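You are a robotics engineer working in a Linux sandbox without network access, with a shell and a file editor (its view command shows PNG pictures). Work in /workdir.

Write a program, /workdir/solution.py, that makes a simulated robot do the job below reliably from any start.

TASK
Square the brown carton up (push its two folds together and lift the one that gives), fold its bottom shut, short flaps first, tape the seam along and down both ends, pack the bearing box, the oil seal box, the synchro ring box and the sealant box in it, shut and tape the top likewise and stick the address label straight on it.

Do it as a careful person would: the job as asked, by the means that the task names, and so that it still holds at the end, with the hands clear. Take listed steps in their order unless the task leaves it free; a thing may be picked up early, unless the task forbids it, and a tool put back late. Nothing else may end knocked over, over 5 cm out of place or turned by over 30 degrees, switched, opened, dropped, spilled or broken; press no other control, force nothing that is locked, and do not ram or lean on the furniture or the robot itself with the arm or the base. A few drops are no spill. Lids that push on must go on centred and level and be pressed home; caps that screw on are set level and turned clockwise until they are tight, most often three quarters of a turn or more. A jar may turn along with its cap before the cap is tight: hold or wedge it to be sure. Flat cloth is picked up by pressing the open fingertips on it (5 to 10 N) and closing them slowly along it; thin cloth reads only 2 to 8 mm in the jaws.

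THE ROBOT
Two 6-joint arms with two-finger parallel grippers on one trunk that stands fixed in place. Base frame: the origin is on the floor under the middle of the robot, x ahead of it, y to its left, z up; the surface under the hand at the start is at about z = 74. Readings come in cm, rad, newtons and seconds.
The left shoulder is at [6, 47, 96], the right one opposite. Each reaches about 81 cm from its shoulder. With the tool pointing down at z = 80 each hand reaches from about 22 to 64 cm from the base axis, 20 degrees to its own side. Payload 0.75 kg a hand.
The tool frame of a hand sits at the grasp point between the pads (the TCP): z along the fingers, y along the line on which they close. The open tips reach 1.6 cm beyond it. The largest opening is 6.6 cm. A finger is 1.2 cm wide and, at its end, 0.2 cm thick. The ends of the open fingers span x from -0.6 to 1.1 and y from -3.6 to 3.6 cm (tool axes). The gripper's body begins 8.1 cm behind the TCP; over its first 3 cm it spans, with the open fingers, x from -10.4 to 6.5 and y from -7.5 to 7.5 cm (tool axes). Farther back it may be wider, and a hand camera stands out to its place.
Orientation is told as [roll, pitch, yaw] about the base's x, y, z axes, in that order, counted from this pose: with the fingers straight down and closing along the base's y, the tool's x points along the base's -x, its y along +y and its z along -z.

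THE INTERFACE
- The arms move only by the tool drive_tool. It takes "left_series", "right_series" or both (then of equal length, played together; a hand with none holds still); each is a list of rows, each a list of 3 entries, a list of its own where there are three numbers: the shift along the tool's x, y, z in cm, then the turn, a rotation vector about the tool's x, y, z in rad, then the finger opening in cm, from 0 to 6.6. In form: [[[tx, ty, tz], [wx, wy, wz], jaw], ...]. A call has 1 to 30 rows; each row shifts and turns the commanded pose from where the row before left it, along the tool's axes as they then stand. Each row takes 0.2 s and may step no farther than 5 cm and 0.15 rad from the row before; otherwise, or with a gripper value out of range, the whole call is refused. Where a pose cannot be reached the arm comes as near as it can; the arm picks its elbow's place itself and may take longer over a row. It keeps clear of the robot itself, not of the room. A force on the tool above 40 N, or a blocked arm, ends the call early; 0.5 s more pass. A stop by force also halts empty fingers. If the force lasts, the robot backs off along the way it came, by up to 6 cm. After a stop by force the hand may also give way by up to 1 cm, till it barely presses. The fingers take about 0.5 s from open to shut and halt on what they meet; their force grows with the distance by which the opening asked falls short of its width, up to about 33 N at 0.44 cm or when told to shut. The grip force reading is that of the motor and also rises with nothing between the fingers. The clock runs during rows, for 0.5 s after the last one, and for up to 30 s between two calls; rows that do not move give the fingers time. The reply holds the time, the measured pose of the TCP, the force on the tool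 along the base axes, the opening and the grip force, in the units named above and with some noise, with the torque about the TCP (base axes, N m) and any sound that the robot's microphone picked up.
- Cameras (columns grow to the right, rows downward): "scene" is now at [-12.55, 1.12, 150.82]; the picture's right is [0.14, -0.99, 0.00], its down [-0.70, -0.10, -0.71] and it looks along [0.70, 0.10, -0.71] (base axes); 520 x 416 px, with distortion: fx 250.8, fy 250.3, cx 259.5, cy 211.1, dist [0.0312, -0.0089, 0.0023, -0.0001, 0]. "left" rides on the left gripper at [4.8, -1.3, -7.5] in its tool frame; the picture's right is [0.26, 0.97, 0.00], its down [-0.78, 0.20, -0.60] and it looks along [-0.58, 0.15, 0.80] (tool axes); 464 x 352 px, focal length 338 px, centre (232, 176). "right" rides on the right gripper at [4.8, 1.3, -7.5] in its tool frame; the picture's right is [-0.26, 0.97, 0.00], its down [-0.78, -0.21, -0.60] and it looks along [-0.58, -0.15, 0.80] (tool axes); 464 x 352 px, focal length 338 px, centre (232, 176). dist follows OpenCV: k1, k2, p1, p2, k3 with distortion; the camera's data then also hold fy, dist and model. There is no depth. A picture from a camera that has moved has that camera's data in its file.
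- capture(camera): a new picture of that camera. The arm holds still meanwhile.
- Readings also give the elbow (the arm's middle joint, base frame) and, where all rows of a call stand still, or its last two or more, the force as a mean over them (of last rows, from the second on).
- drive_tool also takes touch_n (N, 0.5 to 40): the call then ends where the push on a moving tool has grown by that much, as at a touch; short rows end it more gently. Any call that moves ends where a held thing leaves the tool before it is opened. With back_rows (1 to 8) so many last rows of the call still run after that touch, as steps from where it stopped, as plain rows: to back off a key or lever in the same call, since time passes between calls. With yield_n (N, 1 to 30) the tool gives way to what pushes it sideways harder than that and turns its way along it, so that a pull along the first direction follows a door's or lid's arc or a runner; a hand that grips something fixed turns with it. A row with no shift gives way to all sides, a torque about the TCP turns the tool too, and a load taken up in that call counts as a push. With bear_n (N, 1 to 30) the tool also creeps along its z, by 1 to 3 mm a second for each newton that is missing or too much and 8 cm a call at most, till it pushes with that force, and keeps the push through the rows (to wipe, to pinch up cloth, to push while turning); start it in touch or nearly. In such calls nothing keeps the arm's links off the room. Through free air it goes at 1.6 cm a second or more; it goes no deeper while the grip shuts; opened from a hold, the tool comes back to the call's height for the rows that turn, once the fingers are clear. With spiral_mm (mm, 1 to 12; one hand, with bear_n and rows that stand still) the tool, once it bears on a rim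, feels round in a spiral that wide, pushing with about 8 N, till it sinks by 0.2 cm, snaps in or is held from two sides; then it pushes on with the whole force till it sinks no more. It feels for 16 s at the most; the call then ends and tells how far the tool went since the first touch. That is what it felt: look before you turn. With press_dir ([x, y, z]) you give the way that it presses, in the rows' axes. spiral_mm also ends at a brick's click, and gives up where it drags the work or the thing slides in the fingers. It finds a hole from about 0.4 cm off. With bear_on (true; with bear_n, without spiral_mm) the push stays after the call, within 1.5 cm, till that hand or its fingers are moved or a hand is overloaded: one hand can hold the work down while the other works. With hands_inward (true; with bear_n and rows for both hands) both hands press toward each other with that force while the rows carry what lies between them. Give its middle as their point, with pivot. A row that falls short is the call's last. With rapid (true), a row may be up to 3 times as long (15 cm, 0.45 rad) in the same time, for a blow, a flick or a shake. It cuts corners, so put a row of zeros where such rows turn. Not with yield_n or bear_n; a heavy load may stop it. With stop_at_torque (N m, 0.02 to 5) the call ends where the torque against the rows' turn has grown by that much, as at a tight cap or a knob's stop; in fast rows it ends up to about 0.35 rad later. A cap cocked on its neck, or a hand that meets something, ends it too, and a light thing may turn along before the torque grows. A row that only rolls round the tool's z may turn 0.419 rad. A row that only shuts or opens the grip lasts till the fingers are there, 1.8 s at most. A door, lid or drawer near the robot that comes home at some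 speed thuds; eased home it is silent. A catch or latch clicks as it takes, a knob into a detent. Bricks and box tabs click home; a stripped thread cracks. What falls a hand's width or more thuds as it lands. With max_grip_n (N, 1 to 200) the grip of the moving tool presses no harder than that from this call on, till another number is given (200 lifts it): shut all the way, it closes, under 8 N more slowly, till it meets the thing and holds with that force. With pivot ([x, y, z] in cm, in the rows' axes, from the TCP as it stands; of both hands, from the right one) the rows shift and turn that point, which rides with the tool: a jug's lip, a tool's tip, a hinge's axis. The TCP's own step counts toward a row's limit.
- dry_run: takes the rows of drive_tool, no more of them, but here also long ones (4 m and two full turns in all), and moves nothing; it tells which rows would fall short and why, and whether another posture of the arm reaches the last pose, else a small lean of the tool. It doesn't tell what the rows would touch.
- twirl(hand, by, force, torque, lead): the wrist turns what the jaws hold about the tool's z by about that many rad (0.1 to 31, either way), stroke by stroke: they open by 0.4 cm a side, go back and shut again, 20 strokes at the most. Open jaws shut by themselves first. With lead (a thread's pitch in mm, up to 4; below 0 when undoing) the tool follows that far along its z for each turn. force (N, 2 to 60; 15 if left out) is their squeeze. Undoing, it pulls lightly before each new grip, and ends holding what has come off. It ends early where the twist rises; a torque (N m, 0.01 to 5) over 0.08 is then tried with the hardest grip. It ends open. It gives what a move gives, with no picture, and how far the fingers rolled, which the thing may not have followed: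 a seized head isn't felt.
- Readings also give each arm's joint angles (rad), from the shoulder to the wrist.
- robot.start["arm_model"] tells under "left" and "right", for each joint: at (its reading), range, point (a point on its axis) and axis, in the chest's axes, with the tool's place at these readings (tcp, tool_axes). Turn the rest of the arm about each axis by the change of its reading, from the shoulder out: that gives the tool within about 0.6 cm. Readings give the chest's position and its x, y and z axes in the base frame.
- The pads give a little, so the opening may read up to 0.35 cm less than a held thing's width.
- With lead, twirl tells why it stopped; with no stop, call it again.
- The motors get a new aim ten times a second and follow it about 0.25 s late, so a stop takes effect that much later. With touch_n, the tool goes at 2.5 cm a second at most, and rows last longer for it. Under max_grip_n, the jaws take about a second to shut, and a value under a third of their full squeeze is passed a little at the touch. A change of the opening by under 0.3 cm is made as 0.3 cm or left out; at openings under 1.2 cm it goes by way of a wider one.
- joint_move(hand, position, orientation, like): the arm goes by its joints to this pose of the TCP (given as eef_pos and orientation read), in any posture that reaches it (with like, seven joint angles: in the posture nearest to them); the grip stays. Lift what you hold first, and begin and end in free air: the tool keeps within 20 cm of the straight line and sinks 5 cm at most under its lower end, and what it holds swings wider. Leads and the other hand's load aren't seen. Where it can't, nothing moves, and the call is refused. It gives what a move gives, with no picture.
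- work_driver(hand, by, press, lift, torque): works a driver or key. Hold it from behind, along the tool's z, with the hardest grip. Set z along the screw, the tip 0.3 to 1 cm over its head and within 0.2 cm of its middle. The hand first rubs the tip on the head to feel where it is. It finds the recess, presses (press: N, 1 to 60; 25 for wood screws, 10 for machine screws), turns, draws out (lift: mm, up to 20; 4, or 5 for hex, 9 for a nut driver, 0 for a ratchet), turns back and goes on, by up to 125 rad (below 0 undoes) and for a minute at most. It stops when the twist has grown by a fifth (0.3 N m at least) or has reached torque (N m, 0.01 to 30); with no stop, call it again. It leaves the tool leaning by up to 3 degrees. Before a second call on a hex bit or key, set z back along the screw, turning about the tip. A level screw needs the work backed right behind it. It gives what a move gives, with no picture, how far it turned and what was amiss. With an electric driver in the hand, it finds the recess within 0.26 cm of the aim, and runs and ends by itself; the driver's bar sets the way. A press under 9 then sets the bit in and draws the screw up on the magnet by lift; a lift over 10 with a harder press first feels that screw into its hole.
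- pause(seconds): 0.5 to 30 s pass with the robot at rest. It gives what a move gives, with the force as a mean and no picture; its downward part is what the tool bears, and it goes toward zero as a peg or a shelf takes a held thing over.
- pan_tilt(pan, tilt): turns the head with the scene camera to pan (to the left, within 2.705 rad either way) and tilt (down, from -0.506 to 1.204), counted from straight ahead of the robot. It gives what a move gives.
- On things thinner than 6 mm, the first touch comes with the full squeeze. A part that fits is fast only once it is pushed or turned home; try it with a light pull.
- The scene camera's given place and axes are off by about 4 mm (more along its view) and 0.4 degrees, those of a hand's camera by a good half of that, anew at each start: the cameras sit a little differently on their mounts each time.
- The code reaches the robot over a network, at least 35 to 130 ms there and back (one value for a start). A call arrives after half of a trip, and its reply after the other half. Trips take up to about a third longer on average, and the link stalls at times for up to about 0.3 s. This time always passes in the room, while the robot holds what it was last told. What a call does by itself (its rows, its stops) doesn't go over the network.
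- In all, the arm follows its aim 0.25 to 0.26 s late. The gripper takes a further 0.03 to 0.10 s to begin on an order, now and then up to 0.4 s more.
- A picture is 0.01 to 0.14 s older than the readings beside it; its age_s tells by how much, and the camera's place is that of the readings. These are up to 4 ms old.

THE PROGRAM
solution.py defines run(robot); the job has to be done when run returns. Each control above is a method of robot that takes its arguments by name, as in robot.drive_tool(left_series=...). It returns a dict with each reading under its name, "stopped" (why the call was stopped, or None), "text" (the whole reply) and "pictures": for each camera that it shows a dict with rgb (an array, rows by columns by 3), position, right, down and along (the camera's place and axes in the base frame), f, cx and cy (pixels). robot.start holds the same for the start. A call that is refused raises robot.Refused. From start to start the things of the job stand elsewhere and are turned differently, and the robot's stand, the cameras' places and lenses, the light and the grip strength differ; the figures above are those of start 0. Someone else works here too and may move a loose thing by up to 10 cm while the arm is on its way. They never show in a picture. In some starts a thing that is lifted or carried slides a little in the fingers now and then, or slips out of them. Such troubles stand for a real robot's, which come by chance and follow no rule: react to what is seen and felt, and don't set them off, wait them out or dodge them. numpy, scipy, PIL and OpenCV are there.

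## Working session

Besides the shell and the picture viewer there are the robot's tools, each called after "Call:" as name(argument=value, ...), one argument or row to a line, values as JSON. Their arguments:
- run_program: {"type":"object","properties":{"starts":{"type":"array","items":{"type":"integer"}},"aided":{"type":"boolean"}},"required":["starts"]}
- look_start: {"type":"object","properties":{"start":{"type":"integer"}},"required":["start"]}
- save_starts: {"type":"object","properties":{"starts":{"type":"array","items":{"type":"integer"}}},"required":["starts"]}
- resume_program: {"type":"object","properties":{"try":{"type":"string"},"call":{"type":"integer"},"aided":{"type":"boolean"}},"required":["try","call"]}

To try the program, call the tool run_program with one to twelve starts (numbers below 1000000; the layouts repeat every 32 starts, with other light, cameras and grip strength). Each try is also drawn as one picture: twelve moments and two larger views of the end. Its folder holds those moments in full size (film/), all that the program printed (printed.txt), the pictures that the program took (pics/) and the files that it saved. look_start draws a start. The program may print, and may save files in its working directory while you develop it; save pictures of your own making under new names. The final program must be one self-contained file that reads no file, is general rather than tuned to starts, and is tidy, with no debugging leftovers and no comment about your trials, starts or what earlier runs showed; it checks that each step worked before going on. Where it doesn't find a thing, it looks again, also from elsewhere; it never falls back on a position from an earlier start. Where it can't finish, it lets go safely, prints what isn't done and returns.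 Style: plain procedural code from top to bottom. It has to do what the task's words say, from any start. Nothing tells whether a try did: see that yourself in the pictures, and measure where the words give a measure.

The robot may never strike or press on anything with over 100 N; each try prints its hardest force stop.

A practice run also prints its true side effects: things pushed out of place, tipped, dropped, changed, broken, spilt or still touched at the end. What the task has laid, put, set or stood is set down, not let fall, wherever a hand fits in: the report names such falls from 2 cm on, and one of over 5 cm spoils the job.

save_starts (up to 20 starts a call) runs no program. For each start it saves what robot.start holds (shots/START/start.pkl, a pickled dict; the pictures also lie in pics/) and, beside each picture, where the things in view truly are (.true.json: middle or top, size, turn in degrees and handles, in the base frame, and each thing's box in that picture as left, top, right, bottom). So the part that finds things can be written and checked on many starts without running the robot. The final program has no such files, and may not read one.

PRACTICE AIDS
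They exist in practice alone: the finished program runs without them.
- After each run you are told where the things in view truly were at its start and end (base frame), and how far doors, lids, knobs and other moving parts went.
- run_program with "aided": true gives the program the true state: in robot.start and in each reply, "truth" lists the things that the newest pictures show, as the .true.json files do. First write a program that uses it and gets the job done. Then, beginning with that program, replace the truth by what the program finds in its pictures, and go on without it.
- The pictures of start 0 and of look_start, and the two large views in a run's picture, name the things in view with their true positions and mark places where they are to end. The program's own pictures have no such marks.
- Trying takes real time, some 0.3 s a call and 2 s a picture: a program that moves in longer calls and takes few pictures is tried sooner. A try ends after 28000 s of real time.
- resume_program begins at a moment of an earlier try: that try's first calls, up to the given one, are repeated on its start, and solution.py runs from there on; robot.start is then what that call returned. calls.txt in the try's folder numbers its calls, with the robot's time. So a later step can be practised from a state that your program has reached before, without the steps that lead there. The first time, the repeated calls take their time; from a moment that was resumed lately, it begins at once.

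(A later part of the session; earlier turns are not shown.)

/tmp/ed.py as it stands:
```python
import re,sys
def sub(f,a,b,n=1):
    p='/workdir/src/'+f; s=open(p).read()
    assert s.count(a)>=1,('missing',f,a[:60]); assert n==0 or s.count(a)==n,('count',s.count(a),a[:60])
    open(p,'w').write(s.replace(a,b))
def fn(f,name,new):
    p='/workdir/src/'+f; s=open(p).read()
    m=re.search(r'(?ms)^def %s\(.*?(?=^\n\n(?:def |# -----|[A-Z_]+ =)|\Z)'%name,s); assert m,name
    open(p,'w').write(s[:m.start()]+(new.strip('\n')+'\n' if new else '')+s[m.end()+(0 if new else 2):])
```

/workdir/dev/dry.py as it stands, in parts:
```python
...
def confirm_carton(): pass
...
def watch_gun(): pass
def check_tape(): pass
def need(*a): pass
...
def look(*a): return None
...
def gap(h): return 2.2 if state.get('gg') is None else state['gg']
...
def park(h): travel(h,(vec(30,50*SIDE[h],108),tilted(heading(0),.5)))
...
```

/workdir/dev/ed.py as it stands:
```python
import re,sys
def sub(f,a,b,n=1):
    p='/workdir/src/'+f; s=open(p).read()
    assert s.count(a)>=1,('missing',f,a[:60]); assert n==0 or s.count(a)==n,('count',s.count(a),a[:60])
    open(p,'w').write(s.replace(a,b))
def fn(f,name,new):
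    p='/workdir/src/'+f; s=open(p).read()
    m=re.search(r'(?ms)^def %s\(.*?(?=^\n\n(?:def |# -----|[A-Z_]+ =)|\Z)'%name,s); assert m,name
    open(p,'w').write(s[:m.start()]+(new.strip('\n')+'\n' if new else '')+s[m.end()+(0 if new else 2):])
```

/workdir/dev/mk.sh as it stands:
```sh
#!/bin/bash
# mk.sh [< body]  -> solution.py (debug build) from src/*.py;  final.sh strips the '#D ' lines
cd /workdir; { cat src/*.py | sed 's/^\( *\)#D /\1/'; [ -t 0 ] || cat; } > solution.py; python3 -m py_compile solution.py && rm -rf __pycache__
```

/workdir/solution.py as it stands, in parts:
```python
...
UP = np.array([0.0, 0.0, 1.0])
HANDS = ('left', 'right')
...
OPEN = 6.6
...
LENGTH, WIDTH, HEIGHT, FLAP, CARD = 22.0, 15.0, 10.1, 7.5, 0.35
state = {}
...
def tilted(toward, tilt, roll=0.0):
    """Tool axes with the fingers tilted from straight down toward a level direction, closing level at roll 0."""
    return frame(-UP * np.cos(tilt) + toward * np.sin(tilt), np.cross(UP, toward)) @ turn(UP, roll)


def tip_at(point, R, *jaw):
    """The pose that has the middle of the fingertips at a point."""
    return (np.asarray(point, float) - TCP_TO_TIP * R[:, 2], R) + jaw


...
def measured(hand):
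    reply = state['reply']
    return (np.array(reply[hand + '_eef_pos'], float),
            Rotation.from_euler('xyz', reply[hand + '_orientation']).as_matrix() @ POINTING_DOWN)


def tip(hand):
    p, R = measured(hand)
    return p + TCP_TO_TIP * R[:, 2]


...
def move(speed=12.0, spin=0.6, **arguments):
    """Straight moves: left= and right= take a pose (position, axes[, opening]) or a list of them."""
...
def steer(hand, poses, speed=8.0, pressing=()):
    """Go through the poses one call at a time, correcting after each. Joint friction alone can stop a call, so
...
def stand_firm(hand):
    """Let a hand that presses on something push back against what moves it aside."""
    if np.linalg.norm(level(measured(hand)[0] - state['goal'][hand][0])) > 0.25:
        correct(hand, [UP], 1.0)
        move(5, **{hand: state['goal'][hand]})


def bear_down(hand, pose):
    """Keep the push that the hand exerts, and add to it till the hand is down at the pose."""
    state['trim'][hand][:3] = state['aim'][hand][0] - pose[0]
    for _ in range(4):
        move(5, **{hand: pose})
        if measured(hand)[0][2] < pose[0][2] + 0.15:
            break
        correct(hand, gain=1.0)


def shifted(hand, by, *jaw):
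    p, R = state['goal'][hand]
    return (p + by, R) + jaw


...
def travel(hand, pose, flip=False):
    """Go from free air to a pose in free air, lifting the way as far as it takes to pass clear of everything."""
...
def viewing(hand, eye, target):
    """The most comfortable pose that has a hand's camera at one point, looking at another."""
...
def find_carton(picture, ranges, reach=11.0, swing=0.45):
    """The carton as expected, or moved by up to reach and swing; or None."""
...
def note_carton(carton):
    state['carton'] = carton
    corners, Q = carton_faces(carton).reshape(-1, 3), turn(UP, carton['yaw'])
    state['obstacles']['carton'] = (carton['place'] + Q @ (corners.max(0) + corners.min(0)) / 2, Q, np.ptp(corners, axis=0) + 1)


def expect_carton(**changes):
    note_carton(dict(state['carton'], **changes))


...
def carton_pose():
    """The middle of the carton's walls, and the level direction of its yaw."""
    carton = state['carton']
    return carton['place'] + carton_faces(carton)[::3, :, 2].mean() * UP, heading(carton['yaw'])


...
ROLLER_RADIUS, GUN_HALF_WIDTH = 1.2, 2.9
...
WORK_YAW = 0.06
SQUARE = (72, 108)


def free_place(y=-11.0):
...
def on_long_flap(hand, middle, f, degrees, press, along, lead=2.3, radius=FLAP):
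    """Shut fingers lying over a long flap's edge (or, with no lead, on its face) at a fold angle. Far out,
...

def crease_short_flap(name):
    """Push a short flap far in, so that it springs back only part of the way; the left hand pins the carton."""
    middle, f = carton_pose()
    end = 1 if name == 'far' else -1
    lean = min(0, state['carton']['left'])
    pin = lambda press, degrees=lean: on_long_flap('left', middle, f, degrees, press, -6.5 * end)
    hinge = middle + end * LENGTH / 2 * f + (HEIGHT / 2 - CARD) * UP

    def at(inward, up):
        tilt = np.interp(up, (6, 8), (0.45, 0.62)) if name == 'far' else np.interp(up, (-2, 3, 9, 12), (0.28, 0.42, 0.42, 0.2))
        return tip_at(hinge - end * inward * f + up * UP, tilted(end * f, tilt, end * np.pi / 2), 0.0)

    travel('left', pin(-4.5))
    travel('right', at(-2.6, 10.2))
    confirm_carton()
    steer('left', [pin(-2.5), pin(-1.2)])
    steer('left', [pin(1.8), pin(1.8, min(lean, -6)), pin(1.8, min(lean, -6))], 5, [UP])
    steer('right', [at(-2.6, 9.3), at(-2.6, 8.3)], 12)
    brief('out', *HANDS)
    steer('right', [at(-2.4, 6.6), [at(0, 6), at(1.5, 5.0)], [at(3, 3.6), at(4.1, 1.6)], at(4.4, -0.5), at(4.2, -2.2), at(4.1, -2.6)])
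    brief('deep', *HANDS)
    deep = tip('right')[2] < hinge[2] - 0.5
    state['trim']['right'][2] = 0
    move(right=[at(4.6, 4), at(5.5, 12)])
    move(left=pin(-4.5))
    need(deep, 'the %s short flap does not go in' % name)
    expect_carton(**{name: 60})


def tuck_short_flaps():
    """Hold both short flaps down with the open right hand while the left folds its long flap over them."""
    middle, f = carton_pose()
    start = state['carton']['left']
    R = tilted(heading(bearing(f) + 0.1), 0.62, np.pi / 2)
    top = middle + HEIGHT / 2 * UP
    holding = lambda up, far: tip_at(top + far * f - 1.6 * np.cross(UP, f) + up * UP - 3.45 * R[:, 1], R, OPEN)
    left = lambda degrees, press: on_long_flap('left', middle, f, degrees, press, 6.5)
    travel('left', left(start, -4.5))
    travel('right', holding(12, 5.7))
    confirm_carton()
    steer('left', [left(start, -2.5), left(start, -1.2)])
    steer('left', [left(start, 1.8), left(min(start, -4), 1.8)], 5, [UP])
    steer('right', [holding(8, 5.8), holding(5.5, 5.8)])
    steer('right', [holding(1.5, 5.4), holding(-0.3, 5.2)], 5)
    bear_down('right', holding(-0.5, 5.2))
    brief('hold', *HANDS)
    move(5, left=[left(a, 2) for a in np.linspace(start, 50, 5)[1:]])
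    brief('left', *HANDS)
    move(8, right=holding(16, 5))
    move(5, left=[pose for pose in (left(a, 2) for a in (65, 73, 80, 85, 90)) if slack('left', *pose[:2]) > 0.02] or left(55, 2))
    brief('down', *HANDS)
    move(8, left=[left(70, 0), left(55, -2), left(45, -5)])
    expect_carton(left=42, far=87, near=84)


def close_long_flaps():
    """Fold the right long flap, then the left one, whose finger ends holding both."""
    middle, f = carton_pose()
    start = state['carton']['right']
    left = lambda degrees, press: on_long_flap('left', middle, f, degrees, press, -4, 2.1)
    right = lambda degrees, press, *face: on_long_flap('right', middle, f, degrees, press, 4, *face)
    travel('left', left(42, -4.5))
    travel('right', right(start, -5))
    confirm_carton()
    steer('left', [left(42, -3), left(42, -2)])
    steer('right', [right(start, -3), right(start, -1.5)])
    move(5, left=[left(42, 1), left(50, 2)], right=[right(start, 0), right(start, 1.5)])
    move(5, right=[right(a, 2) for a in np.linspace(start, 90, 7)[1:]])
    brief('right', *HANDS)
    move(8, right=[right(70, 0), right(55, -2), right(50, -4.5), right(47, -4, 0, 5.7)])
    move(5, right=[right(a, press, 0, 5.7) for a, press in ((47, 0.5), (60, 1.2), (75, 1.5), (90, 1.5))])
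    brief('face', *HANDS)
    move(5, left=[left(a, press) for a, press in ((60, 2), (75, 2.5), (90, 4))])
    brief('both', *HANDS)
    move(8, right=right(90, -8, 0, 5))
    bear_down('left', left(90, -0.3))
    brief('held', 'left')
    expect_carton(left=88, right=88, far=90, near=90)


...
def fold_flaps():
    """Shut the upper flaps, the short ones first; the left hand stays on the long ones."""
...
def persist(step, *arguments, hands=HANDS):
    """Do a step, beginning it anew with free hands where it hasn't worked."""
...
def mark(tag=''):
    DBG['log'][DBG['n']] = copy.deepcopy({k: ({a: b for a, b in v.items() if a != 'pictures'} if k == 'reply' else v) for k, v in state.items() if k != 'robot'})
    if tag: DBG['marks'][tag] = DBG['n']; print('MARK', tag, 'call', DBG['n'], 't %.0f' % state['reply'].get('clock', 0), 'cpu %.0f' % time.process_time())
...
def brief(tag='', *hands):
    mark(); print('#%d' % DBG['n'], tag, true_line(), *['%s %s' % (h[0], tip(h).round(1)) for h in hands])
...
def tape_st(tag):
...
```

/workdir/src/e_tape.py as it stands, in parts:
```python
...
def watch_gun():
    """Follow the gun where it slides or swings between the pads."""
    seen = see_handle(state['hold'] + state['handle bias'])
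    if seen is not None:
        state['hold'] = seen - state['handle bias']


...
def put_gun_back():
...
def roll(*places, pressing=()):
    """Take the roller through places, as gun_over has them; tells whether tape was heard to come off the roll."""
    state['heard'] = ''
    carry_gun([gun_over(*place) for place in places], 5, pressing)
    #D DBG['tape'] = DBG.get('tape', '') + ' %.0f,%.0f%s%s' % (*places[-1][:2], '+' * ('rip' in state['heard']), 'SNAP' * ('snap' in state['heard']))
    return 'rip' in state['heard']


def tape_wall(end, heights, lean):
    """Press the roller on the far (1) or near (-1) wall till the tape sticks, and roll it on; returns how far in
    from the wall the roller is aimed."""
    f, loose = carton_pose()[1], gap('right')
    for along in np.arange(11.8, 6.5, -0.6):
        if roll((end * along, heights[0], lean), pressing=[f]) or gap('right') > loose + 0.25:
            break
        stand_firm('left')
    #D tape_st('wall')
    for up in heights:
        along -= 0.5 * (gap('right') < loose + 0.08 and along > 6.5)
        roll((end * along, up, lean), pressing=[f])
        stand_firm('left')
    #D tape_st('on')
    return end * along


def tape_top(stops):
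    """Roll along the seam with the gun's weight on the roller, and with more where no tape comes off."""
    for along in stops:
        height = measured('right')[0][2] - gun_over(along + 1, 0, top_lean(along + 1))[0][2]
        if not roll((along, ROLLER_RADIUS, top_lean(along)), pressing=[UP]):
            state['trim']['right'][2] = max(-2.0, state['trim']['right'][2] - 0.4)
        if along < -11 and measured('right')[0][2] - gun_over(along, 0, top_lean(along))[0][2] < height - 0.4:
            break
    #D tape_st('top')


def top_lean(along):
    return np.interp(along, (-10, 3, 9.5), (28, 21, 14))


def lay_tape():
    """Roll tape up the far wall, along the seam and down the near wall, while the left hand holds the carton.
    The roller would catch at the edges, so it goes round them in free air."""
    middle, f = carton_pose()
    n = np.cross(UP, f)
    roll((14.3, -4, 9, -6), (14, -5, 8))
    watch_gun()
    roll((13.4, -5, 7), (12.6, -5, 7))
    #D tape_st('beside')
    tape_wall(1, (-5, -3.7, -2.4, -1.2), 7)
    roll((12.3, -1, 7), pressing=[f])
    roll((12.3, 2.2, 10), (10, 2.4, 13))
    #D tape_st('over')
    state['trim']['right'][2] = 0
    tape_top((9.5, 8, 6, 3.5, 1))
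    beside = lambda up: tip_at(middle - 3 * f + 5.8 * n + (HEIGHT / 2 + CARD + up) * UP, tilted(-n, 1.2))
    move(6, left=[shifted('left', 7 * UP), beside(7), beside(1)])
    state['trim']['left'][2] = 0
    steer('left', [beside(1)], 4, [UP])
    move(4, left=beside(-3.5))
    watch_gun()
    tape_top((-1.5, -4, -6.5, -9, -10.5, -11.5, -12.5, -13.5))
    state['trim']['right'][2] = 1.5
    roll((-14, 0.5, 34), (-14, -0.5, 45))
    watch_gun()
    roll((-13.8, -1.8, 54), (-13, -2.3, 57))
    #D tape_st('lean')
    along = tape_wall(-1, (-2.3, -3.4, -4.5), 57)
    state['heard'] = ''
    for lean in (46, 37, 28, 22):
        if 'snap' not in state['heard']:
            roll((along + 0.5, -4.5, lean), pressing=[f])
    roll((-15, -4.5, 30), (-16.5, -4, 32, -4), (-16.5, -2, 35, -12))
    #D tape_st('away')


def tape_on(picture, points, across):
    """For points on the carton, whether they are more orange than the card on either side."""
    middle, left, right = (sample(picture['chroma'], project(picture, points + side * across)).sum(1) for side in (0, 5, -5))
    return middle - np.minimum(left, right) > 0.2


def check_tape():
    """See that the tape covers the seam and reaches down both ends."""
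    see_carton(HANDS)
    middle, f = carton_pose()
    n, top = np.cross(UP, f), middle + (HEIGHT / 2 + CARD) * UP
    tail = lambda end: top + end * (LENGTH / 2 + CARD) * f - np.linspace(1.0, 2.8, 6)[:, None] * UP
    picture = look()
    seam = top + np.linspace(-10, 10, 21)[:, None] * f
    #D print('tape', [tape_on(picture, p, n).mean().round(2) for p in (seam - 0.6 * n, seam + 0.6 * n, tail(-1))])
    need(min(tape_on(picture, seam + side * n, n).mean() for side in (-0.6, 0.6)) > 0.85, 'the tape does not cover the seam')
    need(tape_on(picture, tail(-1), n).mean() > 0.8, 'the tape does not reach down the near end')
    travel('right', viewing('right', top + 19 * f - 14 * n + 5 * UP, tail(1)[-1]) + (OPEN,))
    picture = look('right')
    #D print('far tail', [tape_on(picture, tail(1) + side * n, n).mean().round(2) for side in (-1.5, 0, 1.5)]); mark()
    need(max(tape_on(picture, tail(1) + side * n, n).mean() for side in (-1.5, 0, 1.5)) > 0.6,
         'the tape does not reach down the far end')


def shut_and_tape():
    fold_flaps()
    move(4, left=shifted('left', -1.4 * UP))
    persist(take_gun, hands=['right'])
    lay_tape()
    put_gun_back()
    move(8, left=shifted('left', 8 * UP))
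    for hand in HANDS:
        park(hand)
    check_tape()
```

```bash
cd /workdir; sed -i "s#p='/workdir/src/'+f;#p='/workdir/src/'+f.replace('.py','')+'.py';#" dev/ed.py
cat > /tmp/edit.py <<'E'
exec(open('/workdir/dev/ed.py').read())
sub('a_core','''def bear_down(hand, pose):''','''def press_down(hand, depth=4.2):
    """Aim a hand that rests on something so far below where it is, or less far where that is too much."""
    goal, trim = state['goal'][hand], state['trim'][hand].copy()
    for _ in range(5):
        trim[2] = measured(hand)[0][2] - depth - goal[0][2]
        state['trim'][hand] = trim.copy()
        if move(4, **{hand: goal}):
            depth *= 0.85
        elif measured(hand)[0][2] - state['aim'][hand][0][2] > depth - 0.4:
            break


def bear_down(hand, pose):''')
fn('d_flaps','crease_short_flap','''def crease_short_flap(name):
    """Push a short flap far in, so that it springs back only part of the way. The left hand pins the left wall,
    and the push begins near that wall, as it would shear the carton farther out."""
    middle, f = carton_pose()
    end, n = 1 if name == 'far' else -1, np.cross(UP, f)
    pin = lambda press: on_long_flap('left', middle, f, state['carton']['left'], press, -6.5 * end)
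    hinge = middle + end * (LENGTH / 2) * f + (HEIGHT / 2 - CARD) * UP

    def at(inward, up):
        tilt = np.interp(up, (6, 8), (0.45, 0.62)) if name == 'far' else np.interp(up, (-2, 3, 9, 12), (0.28, 0.42, 0.42, 0.2))
        aside = np.interp(up, (-0.5, 3.6), (0.5, 4.3))
        return tip_at(hinge - end * inward * f + aside * n + up * UP, tilted(end * f, tilt, end * np.pi / 2), 0.0)

    travel('left', pin(-4.5))
    travel('right', at(-2.6, 10.2))
    confirm_carton()
    steer('left', [pin(-2.5), pin(-1.2)])
    state['trim']['left'][:3] += 0.6 * n
    steer('left', [pin(1.8), pin(1.8)], 5, [UP])
    steer('right', [at(-2.6, 9.3), at(-2.6, 8.3)], 12)
    #D brief('out', *HANDS)
    for inward, up in ((-2.4, 6.6), (0, 6.2), (1.8, 5.2), (3.2, 3.9), (4.2, 2.5), (4.7, 1), (4.6, -0.7), (4.2, -2.2), (4.1, -2.6)):
        steer('right', [at(inward, up)])
        #D if up in (5.2, 2.5): brief('in', 'right')
        if tip('right')[2] > hinge[2] + up + 2.0:
            break
    #D brief('deep', *HANDS)
    deep = tip('right')[2] < hinge[2] - 0.5
    state['trim']['right'][2] = 0
    move(right=[shifted('right', (4 - up) * UP), at(5.5, 12)] if deep else shifted('right', (11 - up) * UP))
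    move(left=pin(-4.5))
    need(deep, 'the %s short flap does not go in' % name)
    expect_carton(**{name: 60})
''')
sub('d_flaps','''    bear_down('left', left(90, -0.3))
''','''    press_down('left')
''')
sub('d_flaps','''    left = lambda degrees, press: on_long_flap('left', middle, f, degrees, press, -4, 2.1)
''','''    left = lambda degrees, press: on_long_flap('left', middle, f, degrees, press, *HOLDING)
''')
sub('d_flaps','''SQUARE = (72, 108)
''','''SQUARE = (72, 108)
HOLDING = (-4, 2.1)
''')
sub('d_flaps','''    steer('left', [left(start, 1.8), left(min(start, -4), 1.8)], 5, [UP])
''','''    state['trim']['left'][:3] += 0.6 * np.cross(UP, f)
    steer('left', [left(start, 1.8), left(min(start, -2), 1.8)], 5, [UP])
''')
fn('e_tape','tape_wall','''def twist():
    """How far the roller trails, as the gun twists between the pads and forces them apart."""
    return np.clip(11 * (gap('right') - state['loose']), 0, 3.7)


def tape_wall(end, course):
    """Press the roller on the far (1) or near (-1) wall till the tape sticks, and roll it along a course of heights
    and leans; returns how far along the carton the roller is aimed."""
    f = carton_pose()[1]
    push = lambda: twist() * (end > 0) + end * (measured('right')[0] - state['goal']['right'][0]) @ f
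    for along in np.arange(12.2, 6.5, -0.6):
        if roll((end * along, *course[0]), pressing=[f]) or push() > (3.8 if end > 0 else 1.8):
            break
        stand_firm('left')
    #D tape_st('wall')
    along -= 0.3
    for place in course[1:]:
        along -= 0.4 * (push() < (1.8 if end > 0 else 0.6))
        roll((end * along, *place), pressing=[f])
        stand_firm('left')
    #D tape_st('on')
    return end * along
''')
fn('e_tape','tape_top','''def tape_top(stops):
    """Roll along the seam with the gun's weight on the roller, and with more where no tape comes off."""
    for along in stops:
        if not roll((along, ROLLER_RADIUS, top_lean(along)), pressing=[UP]) and twist() < 1.5:
            state['trim']['right'][2] = max(-2.0, state['trim']['right'][2] - 0.4)
        if along + twist() < -10.4:
            break
    #D tape_st('top')
''')
fn('e_tape','lay_tape','''def lay_tape():
    """Roll tape up the far wall, along the seam and down the near wall, while the left hand holds the carton.
    The roller leaves the carton at the edges, as the tape bridges a short way."""
    middle, f = carton_pose()
    n = np.cross(UP, f)
    roll((14.3, -4, 9, -6), (14, -4.6, 8))
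    watch_gun()
    roll((13.4, -4.6, 7), (12.8, -4.6, 7))
    state['loose'] = gap('right')
    #D tape_st('beside')
    along = tape_wall(1, [(up, 7) for up in (-4.6, -3.4, -2.2, -1.0)])
    roll((along + 0.7, 0.1, 7), (11.6, 1.0, 8), pressing=[f])
    roll((11.3, 2.6, 10), (10.4, 2.4, 13))
    #D tape_st('over')
    state['trim']['right'][2] = 0
    tape_top((10, 8.3, 6, 3.5, 1))
    beside = lambda up: tip_at(middle - 3 * f + 5.8 * n + (HEIGHT / 2 + CARD + up) * UP, tilted(-n, 1.2))
    move(6, left=[shifted('left', 8 * UP), beside(7)])
    state['trim']['left'][:3] = 0
    steer('left', [beside(1.5), beside(0)], 5, [UP])
    press_down('left')
    watch_gun()
    tape_top((-1.5, -4, -6.5, -8.8, -10.7, -11.7, -12.7, -13.7, -14.2))
    state['trim']['right'][2] += 1.0
    roll((-11.3, 2.2, 28), pressing=[UP])
    state['trim']['right'][2] = 1.5
    roll((-13.5, 2, 40), (-14, 0.5, 55))
    watch_gun()
    roll((-14, -0.5, 68))
    sag = twist() * 1.3
    roll((-13.6, sag - 2, 68), (-12.9, sag - 2, 68))
    #D tape_st('lean')
    along = tape_wall(-1, [(sag - 2, 68), (sag - 3, 66), (sag - 4, 63), (sag - 4.8, 58)])
    state['heard'] = ''
    for lean in (49, 40, 31, 23):
        if 'snap' not in state['heard']:
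            roll((along + 0.3, -4.6, lean), pressing=[f])
    roll((-15, -4.5, 30), (-16.5, -4, 32, -4), (-16.5, -2, 35, -12))
    #D tape_st('away')
''')
fn('e_tape','check_tape','''def seam_taped(picture):
    """The share of the seam that tape covers."""
    middle, f = carton_pose()
    n, seam = np.cross(UP, f), middle + (HEIGHT / 2 + CARD) * UP + np.linspace(-10.4, 10.4, 27)[:, None] * f
    return min(tape_on(picture, seam + side * n, n).mean() for side in (-0.6, 0.6))


def check_tape():
    """See that the tape covers the seam and reaches down both ends."""
    picture = look()
    carton = find_carton(picture, {})
    need(carton, 'the flaps have come open')
    note_carton(carton)
    middle, f = carton_pose()
    n, top = np.cross(UP, f), middle + (HEIGHT / 2 + CARD) * UP
    tail = lambda end: top + end * (LENGTH / 2 + CARD) * f - np.linspace(0.8, 3.0, 6)[:, None] * UP
    share = lambda end: max(tape_on(picture, tail(end) + side * n, n).mean() for side in (-1.2, 0, 1.2))
    #D print('tape seam %.2f near %.2f' % (seam_taped(picture), share(-1)))
    need(seam_taped(picture) > 0.9, 'the tape does not cover the seam')
    need(share(-1) > 0.8, 'the tape does not reach down the near end')
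    travel('right', viewing('right', top + 19 * f - 14 * n + 5 * UP, tail(1)[-1]) + (OPEN,))
    picture = look('right')
    #D print('far tail %.2f' % share(1)); mark()
    need(share(1) > 0.6, 'the tape does not reach down the far end')


def hold_taped_flaps():
    """Put the left hand back on flaps that some tape keeps shut already."""
    holding = lambda press: on_long_flap('left', *carton_pose(), 90, press, *HOLDING)
    travel('left', holding(-5))
    confirm_carton()
    steer('left', [holding(-2.5), holding(-0.5)], 5, [UP])
    press_down('left')
''')
fn('e_tape','shut_and_tape','''def shut_and_tape():
    for hand in HANDS * (state['carton']['right'] > 80):
        park(hand)
    if state['carton']['right'] > 80 and seam_taped(look()) > 0.25:
        hold_taped_flaps()
    else:
        fold_flaps()
    persist(take_gun, hands=['right'])
    lay_tape()
    put_gun_back()
    move(8, left=shifted('left', 10 * UP))
    for hand in HANDS:
        park(hand)
    check_tape()
''')
E
python3 /tmp/edit.py && dev/mk.sh <<'E'
FROM={0:(90,78),1:(90,79),2:(90,73),4:(90,80),5:(90,67)}
FIRST=3
E
sed -i "s/HANDS \* (state\['carton'\]\['right'\] > 80)/HANDS * bool(state['carton']['right'] > 80)/" src/e_tape.py solution.py; sed -i 's/^def check_tape(): pass/def check_tape(): pass\ndef seam_taped(p): return 0/' dev/dry.py; timeout 300 python3 dev/dry.py 0 1 4
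```

```text
0 | fold:r far@d184 -0.02 | fold:l q2@d237 -0.09 | lay:l q2@e156 -0.06 | fold2:r q7@d206 -0.01 | fold2:l q2@d237 -0.34 | park:clr-4.8
1 | fold:r far@d184 -0.02 | fold:l q2@d237 -0.09 | lay:l q2@e156 -0.06 | fold2:r q7@d206 -0.01 | fold2:l q2@d237 -0.34 | park:clr-4.8
4 | fold:r far@d184 -0.02 | fold:l q2@d237 -0.09 | lay:l q2@e156 -0.06 | fold2:r q7@d206 -0.01 | fold2:l q2@d237 -0.34 | park:clr-4.8
```

```bash
cd /workdir; dev/mk.sh </dev/null
```

```text
(no output)
```

Call:
run_program(
  starts=[0,1,2,4,5,7],
  aided=true,
)

```text
start 0: the program ran to its end; ended at 677 s after 552 calls; force stops 0; side effects: none; picture: runs/091_start0/film.png
truly, at the start (base frame, cm): bearing box middle [50.3, 20.5, 76.0], turned 23.0 degrees; brown carton inside top [40.3, -7.1, 81.8], turned -66.0 degrees; oil seal box middle [41.1, 17.6, 75.9], turned 14.0 degrees; synchro ring box middle [45.7, 33.7, 76.4], turned 16.0 degrees; sealant box middle [36.8, 30.1, 76.3], turned 111.0 degrees; address label middle [64.8, 17.3, 81.5], turned -101.0 degrees; order board middle [43.0, 26.9, 74.4], turned 19.0 degrees; brown carton left bottom flap middle [35.2, -5.6, 74.8], turned to 0.0 degrees (shut 90.0, open 0.0); brown carton front bottom flap middle [36.3, -8.9, 74.2], turned to 0.0 degrees (shut 90.0, open 0.0); brown carton left wall middle [42.9, -2.0, 74.8], turned to 2.0 degrees (shut 90.0, open 0.0); brown carton back bottom flap middle [42.5, -22.6, 75.1], turned to 0.0 degrees (shut 90.0, open 0.0); label feeder middle [67.3, 16.8, 77.7], turned -101.0 degrees; brown carton left top flap middle [50.6, 1.5, 74.8], turned to 0.0 degrees (shut 90.0, open 0.0); brown carton front top flap middle [52.5, -1.6, 74.2], turned to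 0.0 degrees (shut 90.0, open 0.0); brown carton back wall middle [50.6, -18.9, 75.1], turned to 178.0 degrees (shut 90.0, open 0.0); brown carton back top flap middle [58.6, -15.2, 75.1], turned to 0.0 degrees (shut 90.0, open 0.0)
truly, at the end (base frame, cm): bearing box middle [50.3, 20.5, 76.0], turned 23.0 degrees; oil seal box middle [41.1, 17.6, 75.9], turned 14.0 degrees; synchro ring box middle [45.7, 33.7, 76.4], turned 16.0 degrees; address label middle [64.8, 17.3, 81.5], turned -101.0 degrees; red tape gun middle [48.9, -44.2, 76.9], turned 7.0 degrees
truly, parts that move: brown carton left bottom flap turns from 90 (shut) to 0 (open) degrees: 0 at the start, -0.2 to 113.3 on the way, 89.9 at the end; brown carton front bottom flap turns from 90 (shut) to 0 (open) degrees: 0 at the start, -7.9 to 90.4 on the way, 90.3 at the end; brown carton left wall turns from 90 (shut) to 0 (open) degrees: 2 at the start, 2 to 135.1 on the way, 87.5 at the end; brown carton back bottom flap turns from 90 (shut) to 0 (open) degrees: 0 at the start, -7.2 to 90.4 on the way, 89.8 at the end; brown carton left top flap turns from 90 (shut) to 0 (open) degrees: 0 at the start, 0 to 0 on the way, -0 at the end; brown carton front top flap turns from 90 (shut) to 0 (open) degrees: 0 at the start, -4.9 to 11 on the way, 0.8 at the end; brown carton back wall turns from 90 (shut) to 0 (open) degrees: 178 at the start, 45 to 178 on the way, 92.5 at the end; brown carton back top flap turns from 90 (shut) to 0 (open) degrees: 0 at the start, -0.7 to 13.6 on the way, 0.9 at the end
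Stopped, as the tape does not cover the seam. Not done: shutting and taping its bottom, turning it over, opening its top, packing the bearing box, packing the oil seal box, packing the synchro ring bo

start 1: the program ran to its end; ended at 288 s after 203 calls; force stops 1, the hardest at 43 N; side effects: none; picture: runs/091_start1/film.png
truly, at the start (base frame, cm): bearing box middle [42.1, 18.5, 76.0], turned -5.0 degrees; brown carton inside top [37.8, -8.2, 81.8], turned -75.0 degrees; oil seal box middle [32.6, 20.3, 75.9], turned -14.0 degrees; synchro ring box middle [44.2, 32.3, 76.4], turned -12.0 degrees; sealant box middle [34.7, 33.3, 76.3], turned 83.0 degrees; address label middle [58.0, 22.0, 81.5], turned -86.0 degrees; brown carton left bottom flap middle [33.0, -5.9, 74.8], turned to 0.0 degrees (shut 90.0, open 0.0); brown carton front bottom flap middle [33.6, -9.3, 74.2], turned to 0.0 degrees (shut 90.0, open 0.0); brown carton left wall middle [41.2, -3.6, 74.8], turned to 2.0 degrees (shut 90.0, open 0.0); brown carton left top flap middle [49.4, -1.4, 74.8], turned to 0.0 degrees (shut 90.0, open 0.0); brown carton front top flap middle [50.7, -4.7, 74.2], turned to 0.0 degrees (shut 90.0, open 0.0); order board middle [38.7, 27.6, 74.4], turned -9.0 degrees; brown carton back bottom flap middle [37.5, -23.8, 75.1], turned to 0.0 degrees (shut 90.0, open 0.0); brown carton back wall middle [46.1, -21.5, 75.1], turned to 178.0 degrees (shut 90.0, open 0.0); label feeder middle [60.6, 22.1, 77.7], turned -86.0 degrees; brown carton back top flap middle [54.7, -19.1, 75.1], turned to 0.0 degrees (shut 90.0, open 0.0)
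truly, at the end (base frame, cm): synchro ring box middle [44.2, 32.3, 76.4], turned -12.0 degrees; address label middle [58.0, 22.0, 81.5], turned -86.0 degrees; red tape gun middle [45.9, -41.1, 76.9], turned 0.0 degrees; carton leaflet middle [77.1, -11.7, 87.3], turned -91.0 degrees
truly, parts that move: brown carton left bottom flap turns from 90 (shut) to 0 (open) degrees: 0 at the start, -0.2 to 112 on the way, 87.4 at the end; brown carton front bottom flap turns from 90 (shut) to 0 (open) degrees: 0 at the start, -6.1 to 90.4 on the way, 51.5 at the end; brown carton left wall turns from 90 (shut) to 0 (open) degrees: 2 at the start, 2 to 135.1 on the way, 89.4 at the end; brown carton left top flap turns from 90 (shut) to 0 (open) degrees: 0 at the start, 0 to 0 on the way, 0 at the end; brown carton front top flap turns from 90 (shut) to 0 (open) degrees: 0 at the start, -3.7 to 10.3 on the way, -1.5 at the end; brown carton back bottom flap turns from 90 (shut) to 0 (open) degrees: 0 at the start, -7.3 to 76.4 on the way, 41.6 at the end; brown carton back wall turns from 90 (shut) to 0 (open) degrees: 178 at the start, 45 to 178 on the way, 90.6 at the end; brown carton back top flap turns from 90 (shut) to 0 (open) degrees: 0 at the start, -3.1 to 19.3 on the way, 8.4 at the end
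Stopped, as the left arm does not reach [ 50. -10. 104.]. Not done: shutting and taping its bottom, turning it over, opening its top, packing the bearing box, packing the oil seal box, packing the syn

start 2: the program ran to its end; ended at 811 s after 628 calls; force stops 4, the hardest at 53 N; side effects: none; picture: runs/091_start2/film.png
truly, at the start (base frame, cm): brown carton middle [46.1, -10.4, 74.2], turned -92.0 degrees; bearing box middle [40.0, 29.5, 76.0], turned 173.0 degrees; brown carton inside top [41.6, -10.2, 81.8], turned -92.0 degrees; oil seal box middle [49.3, 27.3, 75.9], turned 164.0 degrees; synchro ring box middle [37.2, 15.7, 76.4], turned 166.0 degrees; sealant box middle [46.7, 14.4, 76.3], turned -99.0 degrees; address label middle [66.8, 13.3, 81.5], turned -111.0 degrees; brown carton left bottom flap middle [37.7, -6.6, 74.8], turned to 0.0 degrees (shut 90.0, open 0.0); brown carton front bottom flap middle [37.2, -10.0, 74.2], turned to 0.0 degrees (shut 90.0, open 0.0); order board middle [43.0, 20.2, 74.4], turned 169.0 degrees; brown carton left wall middle [46.2, -6.9, 74.8], turned to 2.0 degrees (shut 90.0, open 0.0); brown carton back bottom flap middle [36.6, -25.0, 75.1], turned to 0.0 degrees (shut 90.0, open 0.0); brown carton back wall middle [45.5, -25.4, 75.1], turned to 178.0 degrees (shut 90.0, open 0.0); brown carton left top flap middle [54.7, -7.2, 74.8], turned to 0.0 degrees (shut 90.0, open 0.0); brown carton front top flap middle [54.9, -10.7, 74.2], turned to 0.0 degrees (shut 90.0, open 0.0); brown carton back top flap middle [54.4, -25.7, 75.1], turned to 0.0 degrees (shut 90.0, open 0.0)
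truly, at the end (base frame, cm): brown carton middle [77.4, -45.6, 79.2], turned -153.0 degrees; bearing box middle [39.7, 30.0, 76.0], turned 174.0 degrees; oil seal box middle [49.1, 28.0, 75.9], turned 165.0 degrees; synchro ring box middle [37.2, 16.2, 76.4], turned 167.0 degrees; sealant box middle [46.7, 15.0, 76.3], turned -98.0 degrees; address label middle [66.8, 13.3, 81.5], turned -111.0 degrees; brown carton right top flap middle [63.9, -43.9, 87.7], turned to 0.6 degrees (shut 90.0, open 0.0)
truly, parts that move: brown carton left bottom flap turns from 90 (shut) to 0 (open) degrees: 0 at the start, -0.2 to 109.8 on the way, 90 at the end; brown carton front bottom flap turns from 90 (shut) to 0 (open) degrees: 0 at the start, -3.5 to 90.3 on the way, 90.1 at the end; brown carton left wall turns from 90 (shut) to 0 (open) degrees: 2 at the start, 2 to 135 on the way, 87.6 at the end; brown carton back bottom flap turns from 90 (shut) to 0 (open) degrees: 0 at the start, -9.8 to 90.4 on the way, 89.9 at the end; brown carton back wall turns from 90 (shut) to 0 (open) degrees: 178 at the start, 45 to 178 on the way, 90.7 at the end; brown carton left top flap turns from 90 (shut) to 0 (open) degrees: 0 at the start, 0 to 2.2 on the way, 1.3 at the end; brown carton front top flap turns from 90 (shut) to 0 (open) degrees: 0 at the start, -4.1 to 18.8 on the way, 1.5 at the end; brown carton back top flap turns from 90 (shut) to 0 (open) degrees: 0 at the start, -4.8 to 10.2 on the way, 0.6 at the end
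Stopped, as the flaps have come open. Not done: shutting and taping its bottom, turning it over, opening its top, packing the bearing box, packing the oil seal box, packing the synchro ring box, packi

start 4: the program ran to its end; ended at 121 s after 91 calls; force stops 1, the hardest at 40 N; side effects: none; picture: runs/091_start4/film.png
truly, at the start (base frame, cm): brown carton middle [41.4, -11.0, 74.2], turned -65.0 degrees; bearing box middle [51.9, 18.4, 76.0], turned 25.0 degrees; brown carton inside top [37.4, -12.9, 81.8], turned -65.0 degrees; oil seal box middle [42.9, 15.3, 75.9], turned 16.0 degrees; synchro ring box middle [47.0, 31.5, 76.4], turned 18.0 degrees; sealant box middle [38.2, 27.6, 76.3], turned 113.0 degrees; address label middle [64.0, 8.7, 81.5], turned -92.0 degrees; brown carton left bottom flap middle [32.3, -11.5, 74.8], turned to 0.0 degrees (shut 90.0, open 0.0); brown carton front bottom flap middle [33.4, -14.8, 74.2], turned to 0.0 degrees (shut 90.0, open 0.0); brown carton left wall middle [39.9, -7.9, 74.8], turned to 2.0 degrees (shut 90.0, open 0.0); order board middle [44.4, 24.7, 74.4], turned 21.0 degrees; brown carton back bottom flap middle [39.8, -28.4, 75.1], turned to 0.0 degrees (shut 90.0, open 0.0); brown carton left top flap middle [47.6, -4.2, 74.8], turned to 0.0 degrees (shut 90.0, open 0.0); brown carton back wall middle [47.8, -24.6, 75.1], turned to 178.0 degrees (shut 90.0, open 0.0); brown carton front top flap middle [49.5, -7.3, 74.2], turned to 0.0 degrees (shut 90.0, open 0.0); brown carton back top flap middle [55.9, -20.8, 75.1], turned to 0.0 degrees (shut 90.0, open 0.0)
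truly, at the end (base frame, cm): brown carton middle [46.6, -10.3, 86.6], turned -157.0 degrees; bearing box middle [51.9, 18.4, 76.0], turned 25.0 degrees; oil seal box middle [42.9, 15.3, 75.9], turned 16.0 degrees; synchro ring box middle [47.0, 31.5, 76.4], turned 18.0 degrees; sealant box middle [38.2, 27.6, 76.3], turned 113.0 degrees; address label middle [64.0, 8.7, 81.5], turned -92.0 degrees; red tape gun middle [42.8, -46.2, 76.9], turned -6.0 degrees
truly, parts that move: brown carton left bottom flap turns from 90 (shut) to 0 (open) degrees: 0 at the start, 0 to 0 on the way, -0 at the end; brown carton front bottom flap turns from 90 (shut) to 0 (open) degrees: 0 at the start, 0 to 0.8 on the way, 0.8 at the end; brown carton left wall turns from 90 (shut) to 0 (open) degrees: 2 at the start, 2 to 135 on the way, 63.2 at the end; brown carton back bottom flap turns from 90 (shut) to 0 (open) degrees: 0 at the start, -3.5 to 5.9 on the way, 1.3 at the end; brown carton left top flap turns from 90 (shut) to 0 (open) degrees: 0 at the start, -2.2 to 1.5 on the way, -1.3 at the end; brown carton back wall turns from 90 (shut) to 0 (open) degrees: 178 at the start, 45 to 178 on the way, 116.8 at the end; brown carton front top flap turns from 90 (shut) to 0 (open) degrees: 0 at the start, 0 to 4.6 on the way, 0.9 at the end; brown carton back top flap turns from 90 (shut) to 0 (open) degrees: 0 at the start, -0.4 to 1.2 on the way, 1.2 at the end
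Stopped, as the carton is nowhere to be seen. Not done: standing it bottom up, shutting and taping its bottom, turning it over, opening its top, packing the bearing box, packing the oil seal box, pack

start 5: the program ran to its end; ended at 64 s after 51 calls; force stops 1, the hardest at 45 N; side effects: none; picture: runs/091_start5/film.png
truly, at the start (base frame, cm): brown carton middle [39.8, -12.4, 74.2], turned -105.0 degrees; bearing box middle [43.5, 31.0, 76.0], turned 156.0 degrees; brown carton inside top [35.5, -11.2, 81.8], turned -105.0 degrees; oil seal box middle [51.8, 26.1, 75.9], turned 147.0 degrees; synchro ring box middle [36.9, 18.6, 76.4], turned 149.0 degrees; sealant box middle [45.5, 14.5, 76.3], turned -116.0 degrees; address label middle [64.3, 7.8, 81.5], turned -85.0 degrees; order board middle [43.7, 21.2, 74.4], turned 152.0 degrees; brown carton left bottom flap middle [32.5, -6.8, 74.8], turned to 0.0 degrees (shut 90.0, open 0.0); brown carton front bottom flap middle [31.2, -10.1, 74.2], turned to 0.0 degrees (shut 90.0, open 0.0); brown carton left wall middle [40.7, -9.0, 74.8], turned to 2.0 degrees (shut 90.0, open 0.0); brown carton back bottom flap middle [27.4, -24.6, 75.1], turned to 0.0 degrees (shut 90.0, open 0.0); brown carton back wall middle [36.0, -26.9, 75.1], turned to 178.0 degrees (shut 90.0, open 0.0); brown carton left top flap middle [48.9, -11.2, 74.8], turned to 0.0 degrees (shut 90.0, open 0.0); brown carton front top flap middle [48.4, -14.7, 74.2], turned to 0.0 degrees (shut 90.0, open 0.0); brown carton back top flap middle [44.5, -29.2, 75.1], turned to 0.0 degrees (shut 90.0, open 0.0)
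truly, at the end (base frame, cm): brown carton middle [43.9, -2.3, 74.2], turned -107.0 degrees; bearing box middle [42.8, 33.7, 76.0], turned 161.0 degrees; oil seal box middle [51.5, 29.6, 75.9], turned 152.0 degrees; synchro ring box middle [37.4, 20.8, 76.4], turned 154.0 degrees; sealant box middle [46.3, 17.5, 76.3], turned -111.0 degrees; address label middle [64.3, 7.8, 81.5], turned -85.0 degrees; brown carton left wall middle [45.0, 1.0, 74.8], turned to 2.0 degrees (shut 90.0, open 0.0); brown carton back wall middle [39.4, -16.6, 75.1], turned to 178.0 degrees (shut 90.0, open 0.0); brown carton front top flap middle [52.4, -5.0, 74.2], turned to -0.0 degrees (shut 90.0, open 0.0); brown carton left top flap middle [53.1, -1.5, 74.8], turned to 0.1 degrees (shut 90.0, open 0.0); brown carton back top flap middle [47.9, -19.3, 75.1], turned to 0.3 degrees (shut 90.0, open 0.0); label feeder middle [66.9, 8.0, 77.7], turned -85.0 degrees; order board middle [43.9, 24.1, 74.4], turned 157.0 degrees; carton leaflet middle [74.3, -22.8, 87.3], turned -89.0 degrees; red tape gun middle [44.7, -49.4, 76.9], turned -17.0 degrees
truly, parts that move: brown carton left bottom flap turns from 90 (shut) to 0 (open) degrees: 0 at the start, 0 to 0.1 on the way, 0.1 at the end; brown carton front bottom flap turns from 90 (shut) to 0 (open) degrees: 0 at the start, 0 to 0 on the way, 0 at the end; brown carton left wall turns from 90 (shut) to 0 (open) degrees: 2 at the start, 2 to 2.2 on the way, 2 at the end; brown carton back bottom flap turns from 90 (shut) to 0 (open) degrees: 0 at the start, 0 to 0.3 on the way, 0.3 at the end; brown carton back wall turns from 90 (shut) to 0 (open) degrees: 178 at the start, 177.9 to 178 on the way, 178 at the end; brown carton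 left top flap turns from 90 (shut) to 0 (open) degrees: 0 at the start, 0 to 0.1 on the way, 0.1 at the end; brown carton front top flap turns from 90 (shut) to 0 (open) degrees: 0 at the start, 0 to 0 on the way, -0 at the end; brown carton back top flap turns from 90 (shut) to 0 (open) degrees: 0 at the start, 0 to 0.3 on the way, 0.3 at the end
Stopped, as the right arm has no way on: it found no way there; nothing moved. Not done: squaring the carton up, standing it bottom up, shutting and taping its bottom, turning it over, opening its top

start 7: the program ran to its end; ended at 707 s after 542 calls; force stops 1, the hardest at 40 N; side effects: none; picture: runs/091_start7/film.png
truly, at the start (base frame, cm): brown carton middle [33.3, -5.6, 74.2], turned -91.0 degrees; bearing box middle [35.9, 32.1, 76.0], turned 179.0 degrees; brown carton inside top [28.8, -5.5, 81.8], turned -91.0 degrees; oil seal box middle [45.4, 30.9, 75.9], turned 170.0 degrees; synchro ring box middle [34.6, 18.2, 76.4], turned 172.0 degrees; sealant box middle [44.2, 17.8, 76.3], turned -93.0 degrees; address label middle [58.7, 9.4, 81.5], turned -94.0 degrees; brown carton left wall middle [33.3, -2.1, 74.8], turned to 2.0 degrees (shut 90.0, open 0.0); brown carton left top flap middle [41.8, -2.2, 74.8], turned to 0.0 degrees (shut 90.0, open 0.0); brown carton front top flap middle [42.1, -5.7, 74.2], turned to 0.0 degrees (shut 90.0, open 0.0); brown carton left bottom flap middle [24.8, -2.0, 74.8], turned to 0.0 degrees (shut 90.0, open 0.0); brown carton front bottom flap middle [24.4, -5.5, 74.2], turned to 0.0 degrees (shut 90.0, open 0.0); brown carton back wall middle [33.1, -20.6, 75.1], turned to 178.0 degrees (shut 90.0, open 0.0); brown carton back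 top flap middle [41.9, -20.7, 75.1], turned to 0.0 degrees (shut 90.0, open 0.0); brown carton back bottom flap middle [24.2, -20.5, 75.1], turned to 0.0 degrees (shut 90.0, open 0.0); order board middle [39.9, 23.2, 74.4], turned 175.0 degrees
truly, at the end (base frame, cm): brown carton middle [38.4, -0.9, 86.6], turned -176.0 degrees; bearing box middle [35.9, 32.5, 76.0], turned 179.0 degrees; oil seal box middle [45.4, 31.2, 75.9], turned 170.0 degrees; synchro ring box middle [34.6, 18.5, 76.4], turned 172.0 degrees; sealant box middle [44.2, 18.1, 76.3], turned -93.0 degrees; address label middle [58.7, 9.4, 81.5], turned -94.0 degrees; red tape gun middle [40.1, -46.3, 76.9], turned 32.0 degrees
truly, parts that move: brown carton left wall turns from 90 (shut) to 0 (open) degrees: 2 at the start, 2 to 135.1 on the way, 89.7 at the end; brown carton left top flap turns from 90 (shut) to 0 (open) degrees: 0 at the start, -0.1 to 1.4 on the way, 1.3 at the end; brown carton front top flap turns from 90 (shut) to 0 (open) degrees: 0 at the start, -12.4 to 18.4 on the way, 8.1 at the end; brown carton left bottom flap turns from 90 (shut) to 0 (open) degrees: 0 at the start, -0.1 to 103.8 on the way, 90 at the end; brown carton front bottom flap turns from 90 (shut) to 0 (open) degrees: 0 at the start, -14 to 90.3 on the way, 90.3 at the end; brown carton back wall turns from 90 (shut) to 0 (open) degrees: 178 at the start, 45 to 178 on the way, 90.3 at the end; brown carton back top flap turns from 90 (shut) to 0 (open) degrees: 0 at the start, -7.8 to 11 on the way, -0.7 at the end; brown carton back bottom flap turns from 90 (shut) to 0 (open) degrees: 0 at the start, -5.3 to 90.4 on the way, 89.8 at the end
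Stopped, as the tape does not cover the seam. Not done: shutting and taping its bottom, turning it over, opening its top, packing the bearing box, packing the oil seal box, packing the synchro ring bo
```

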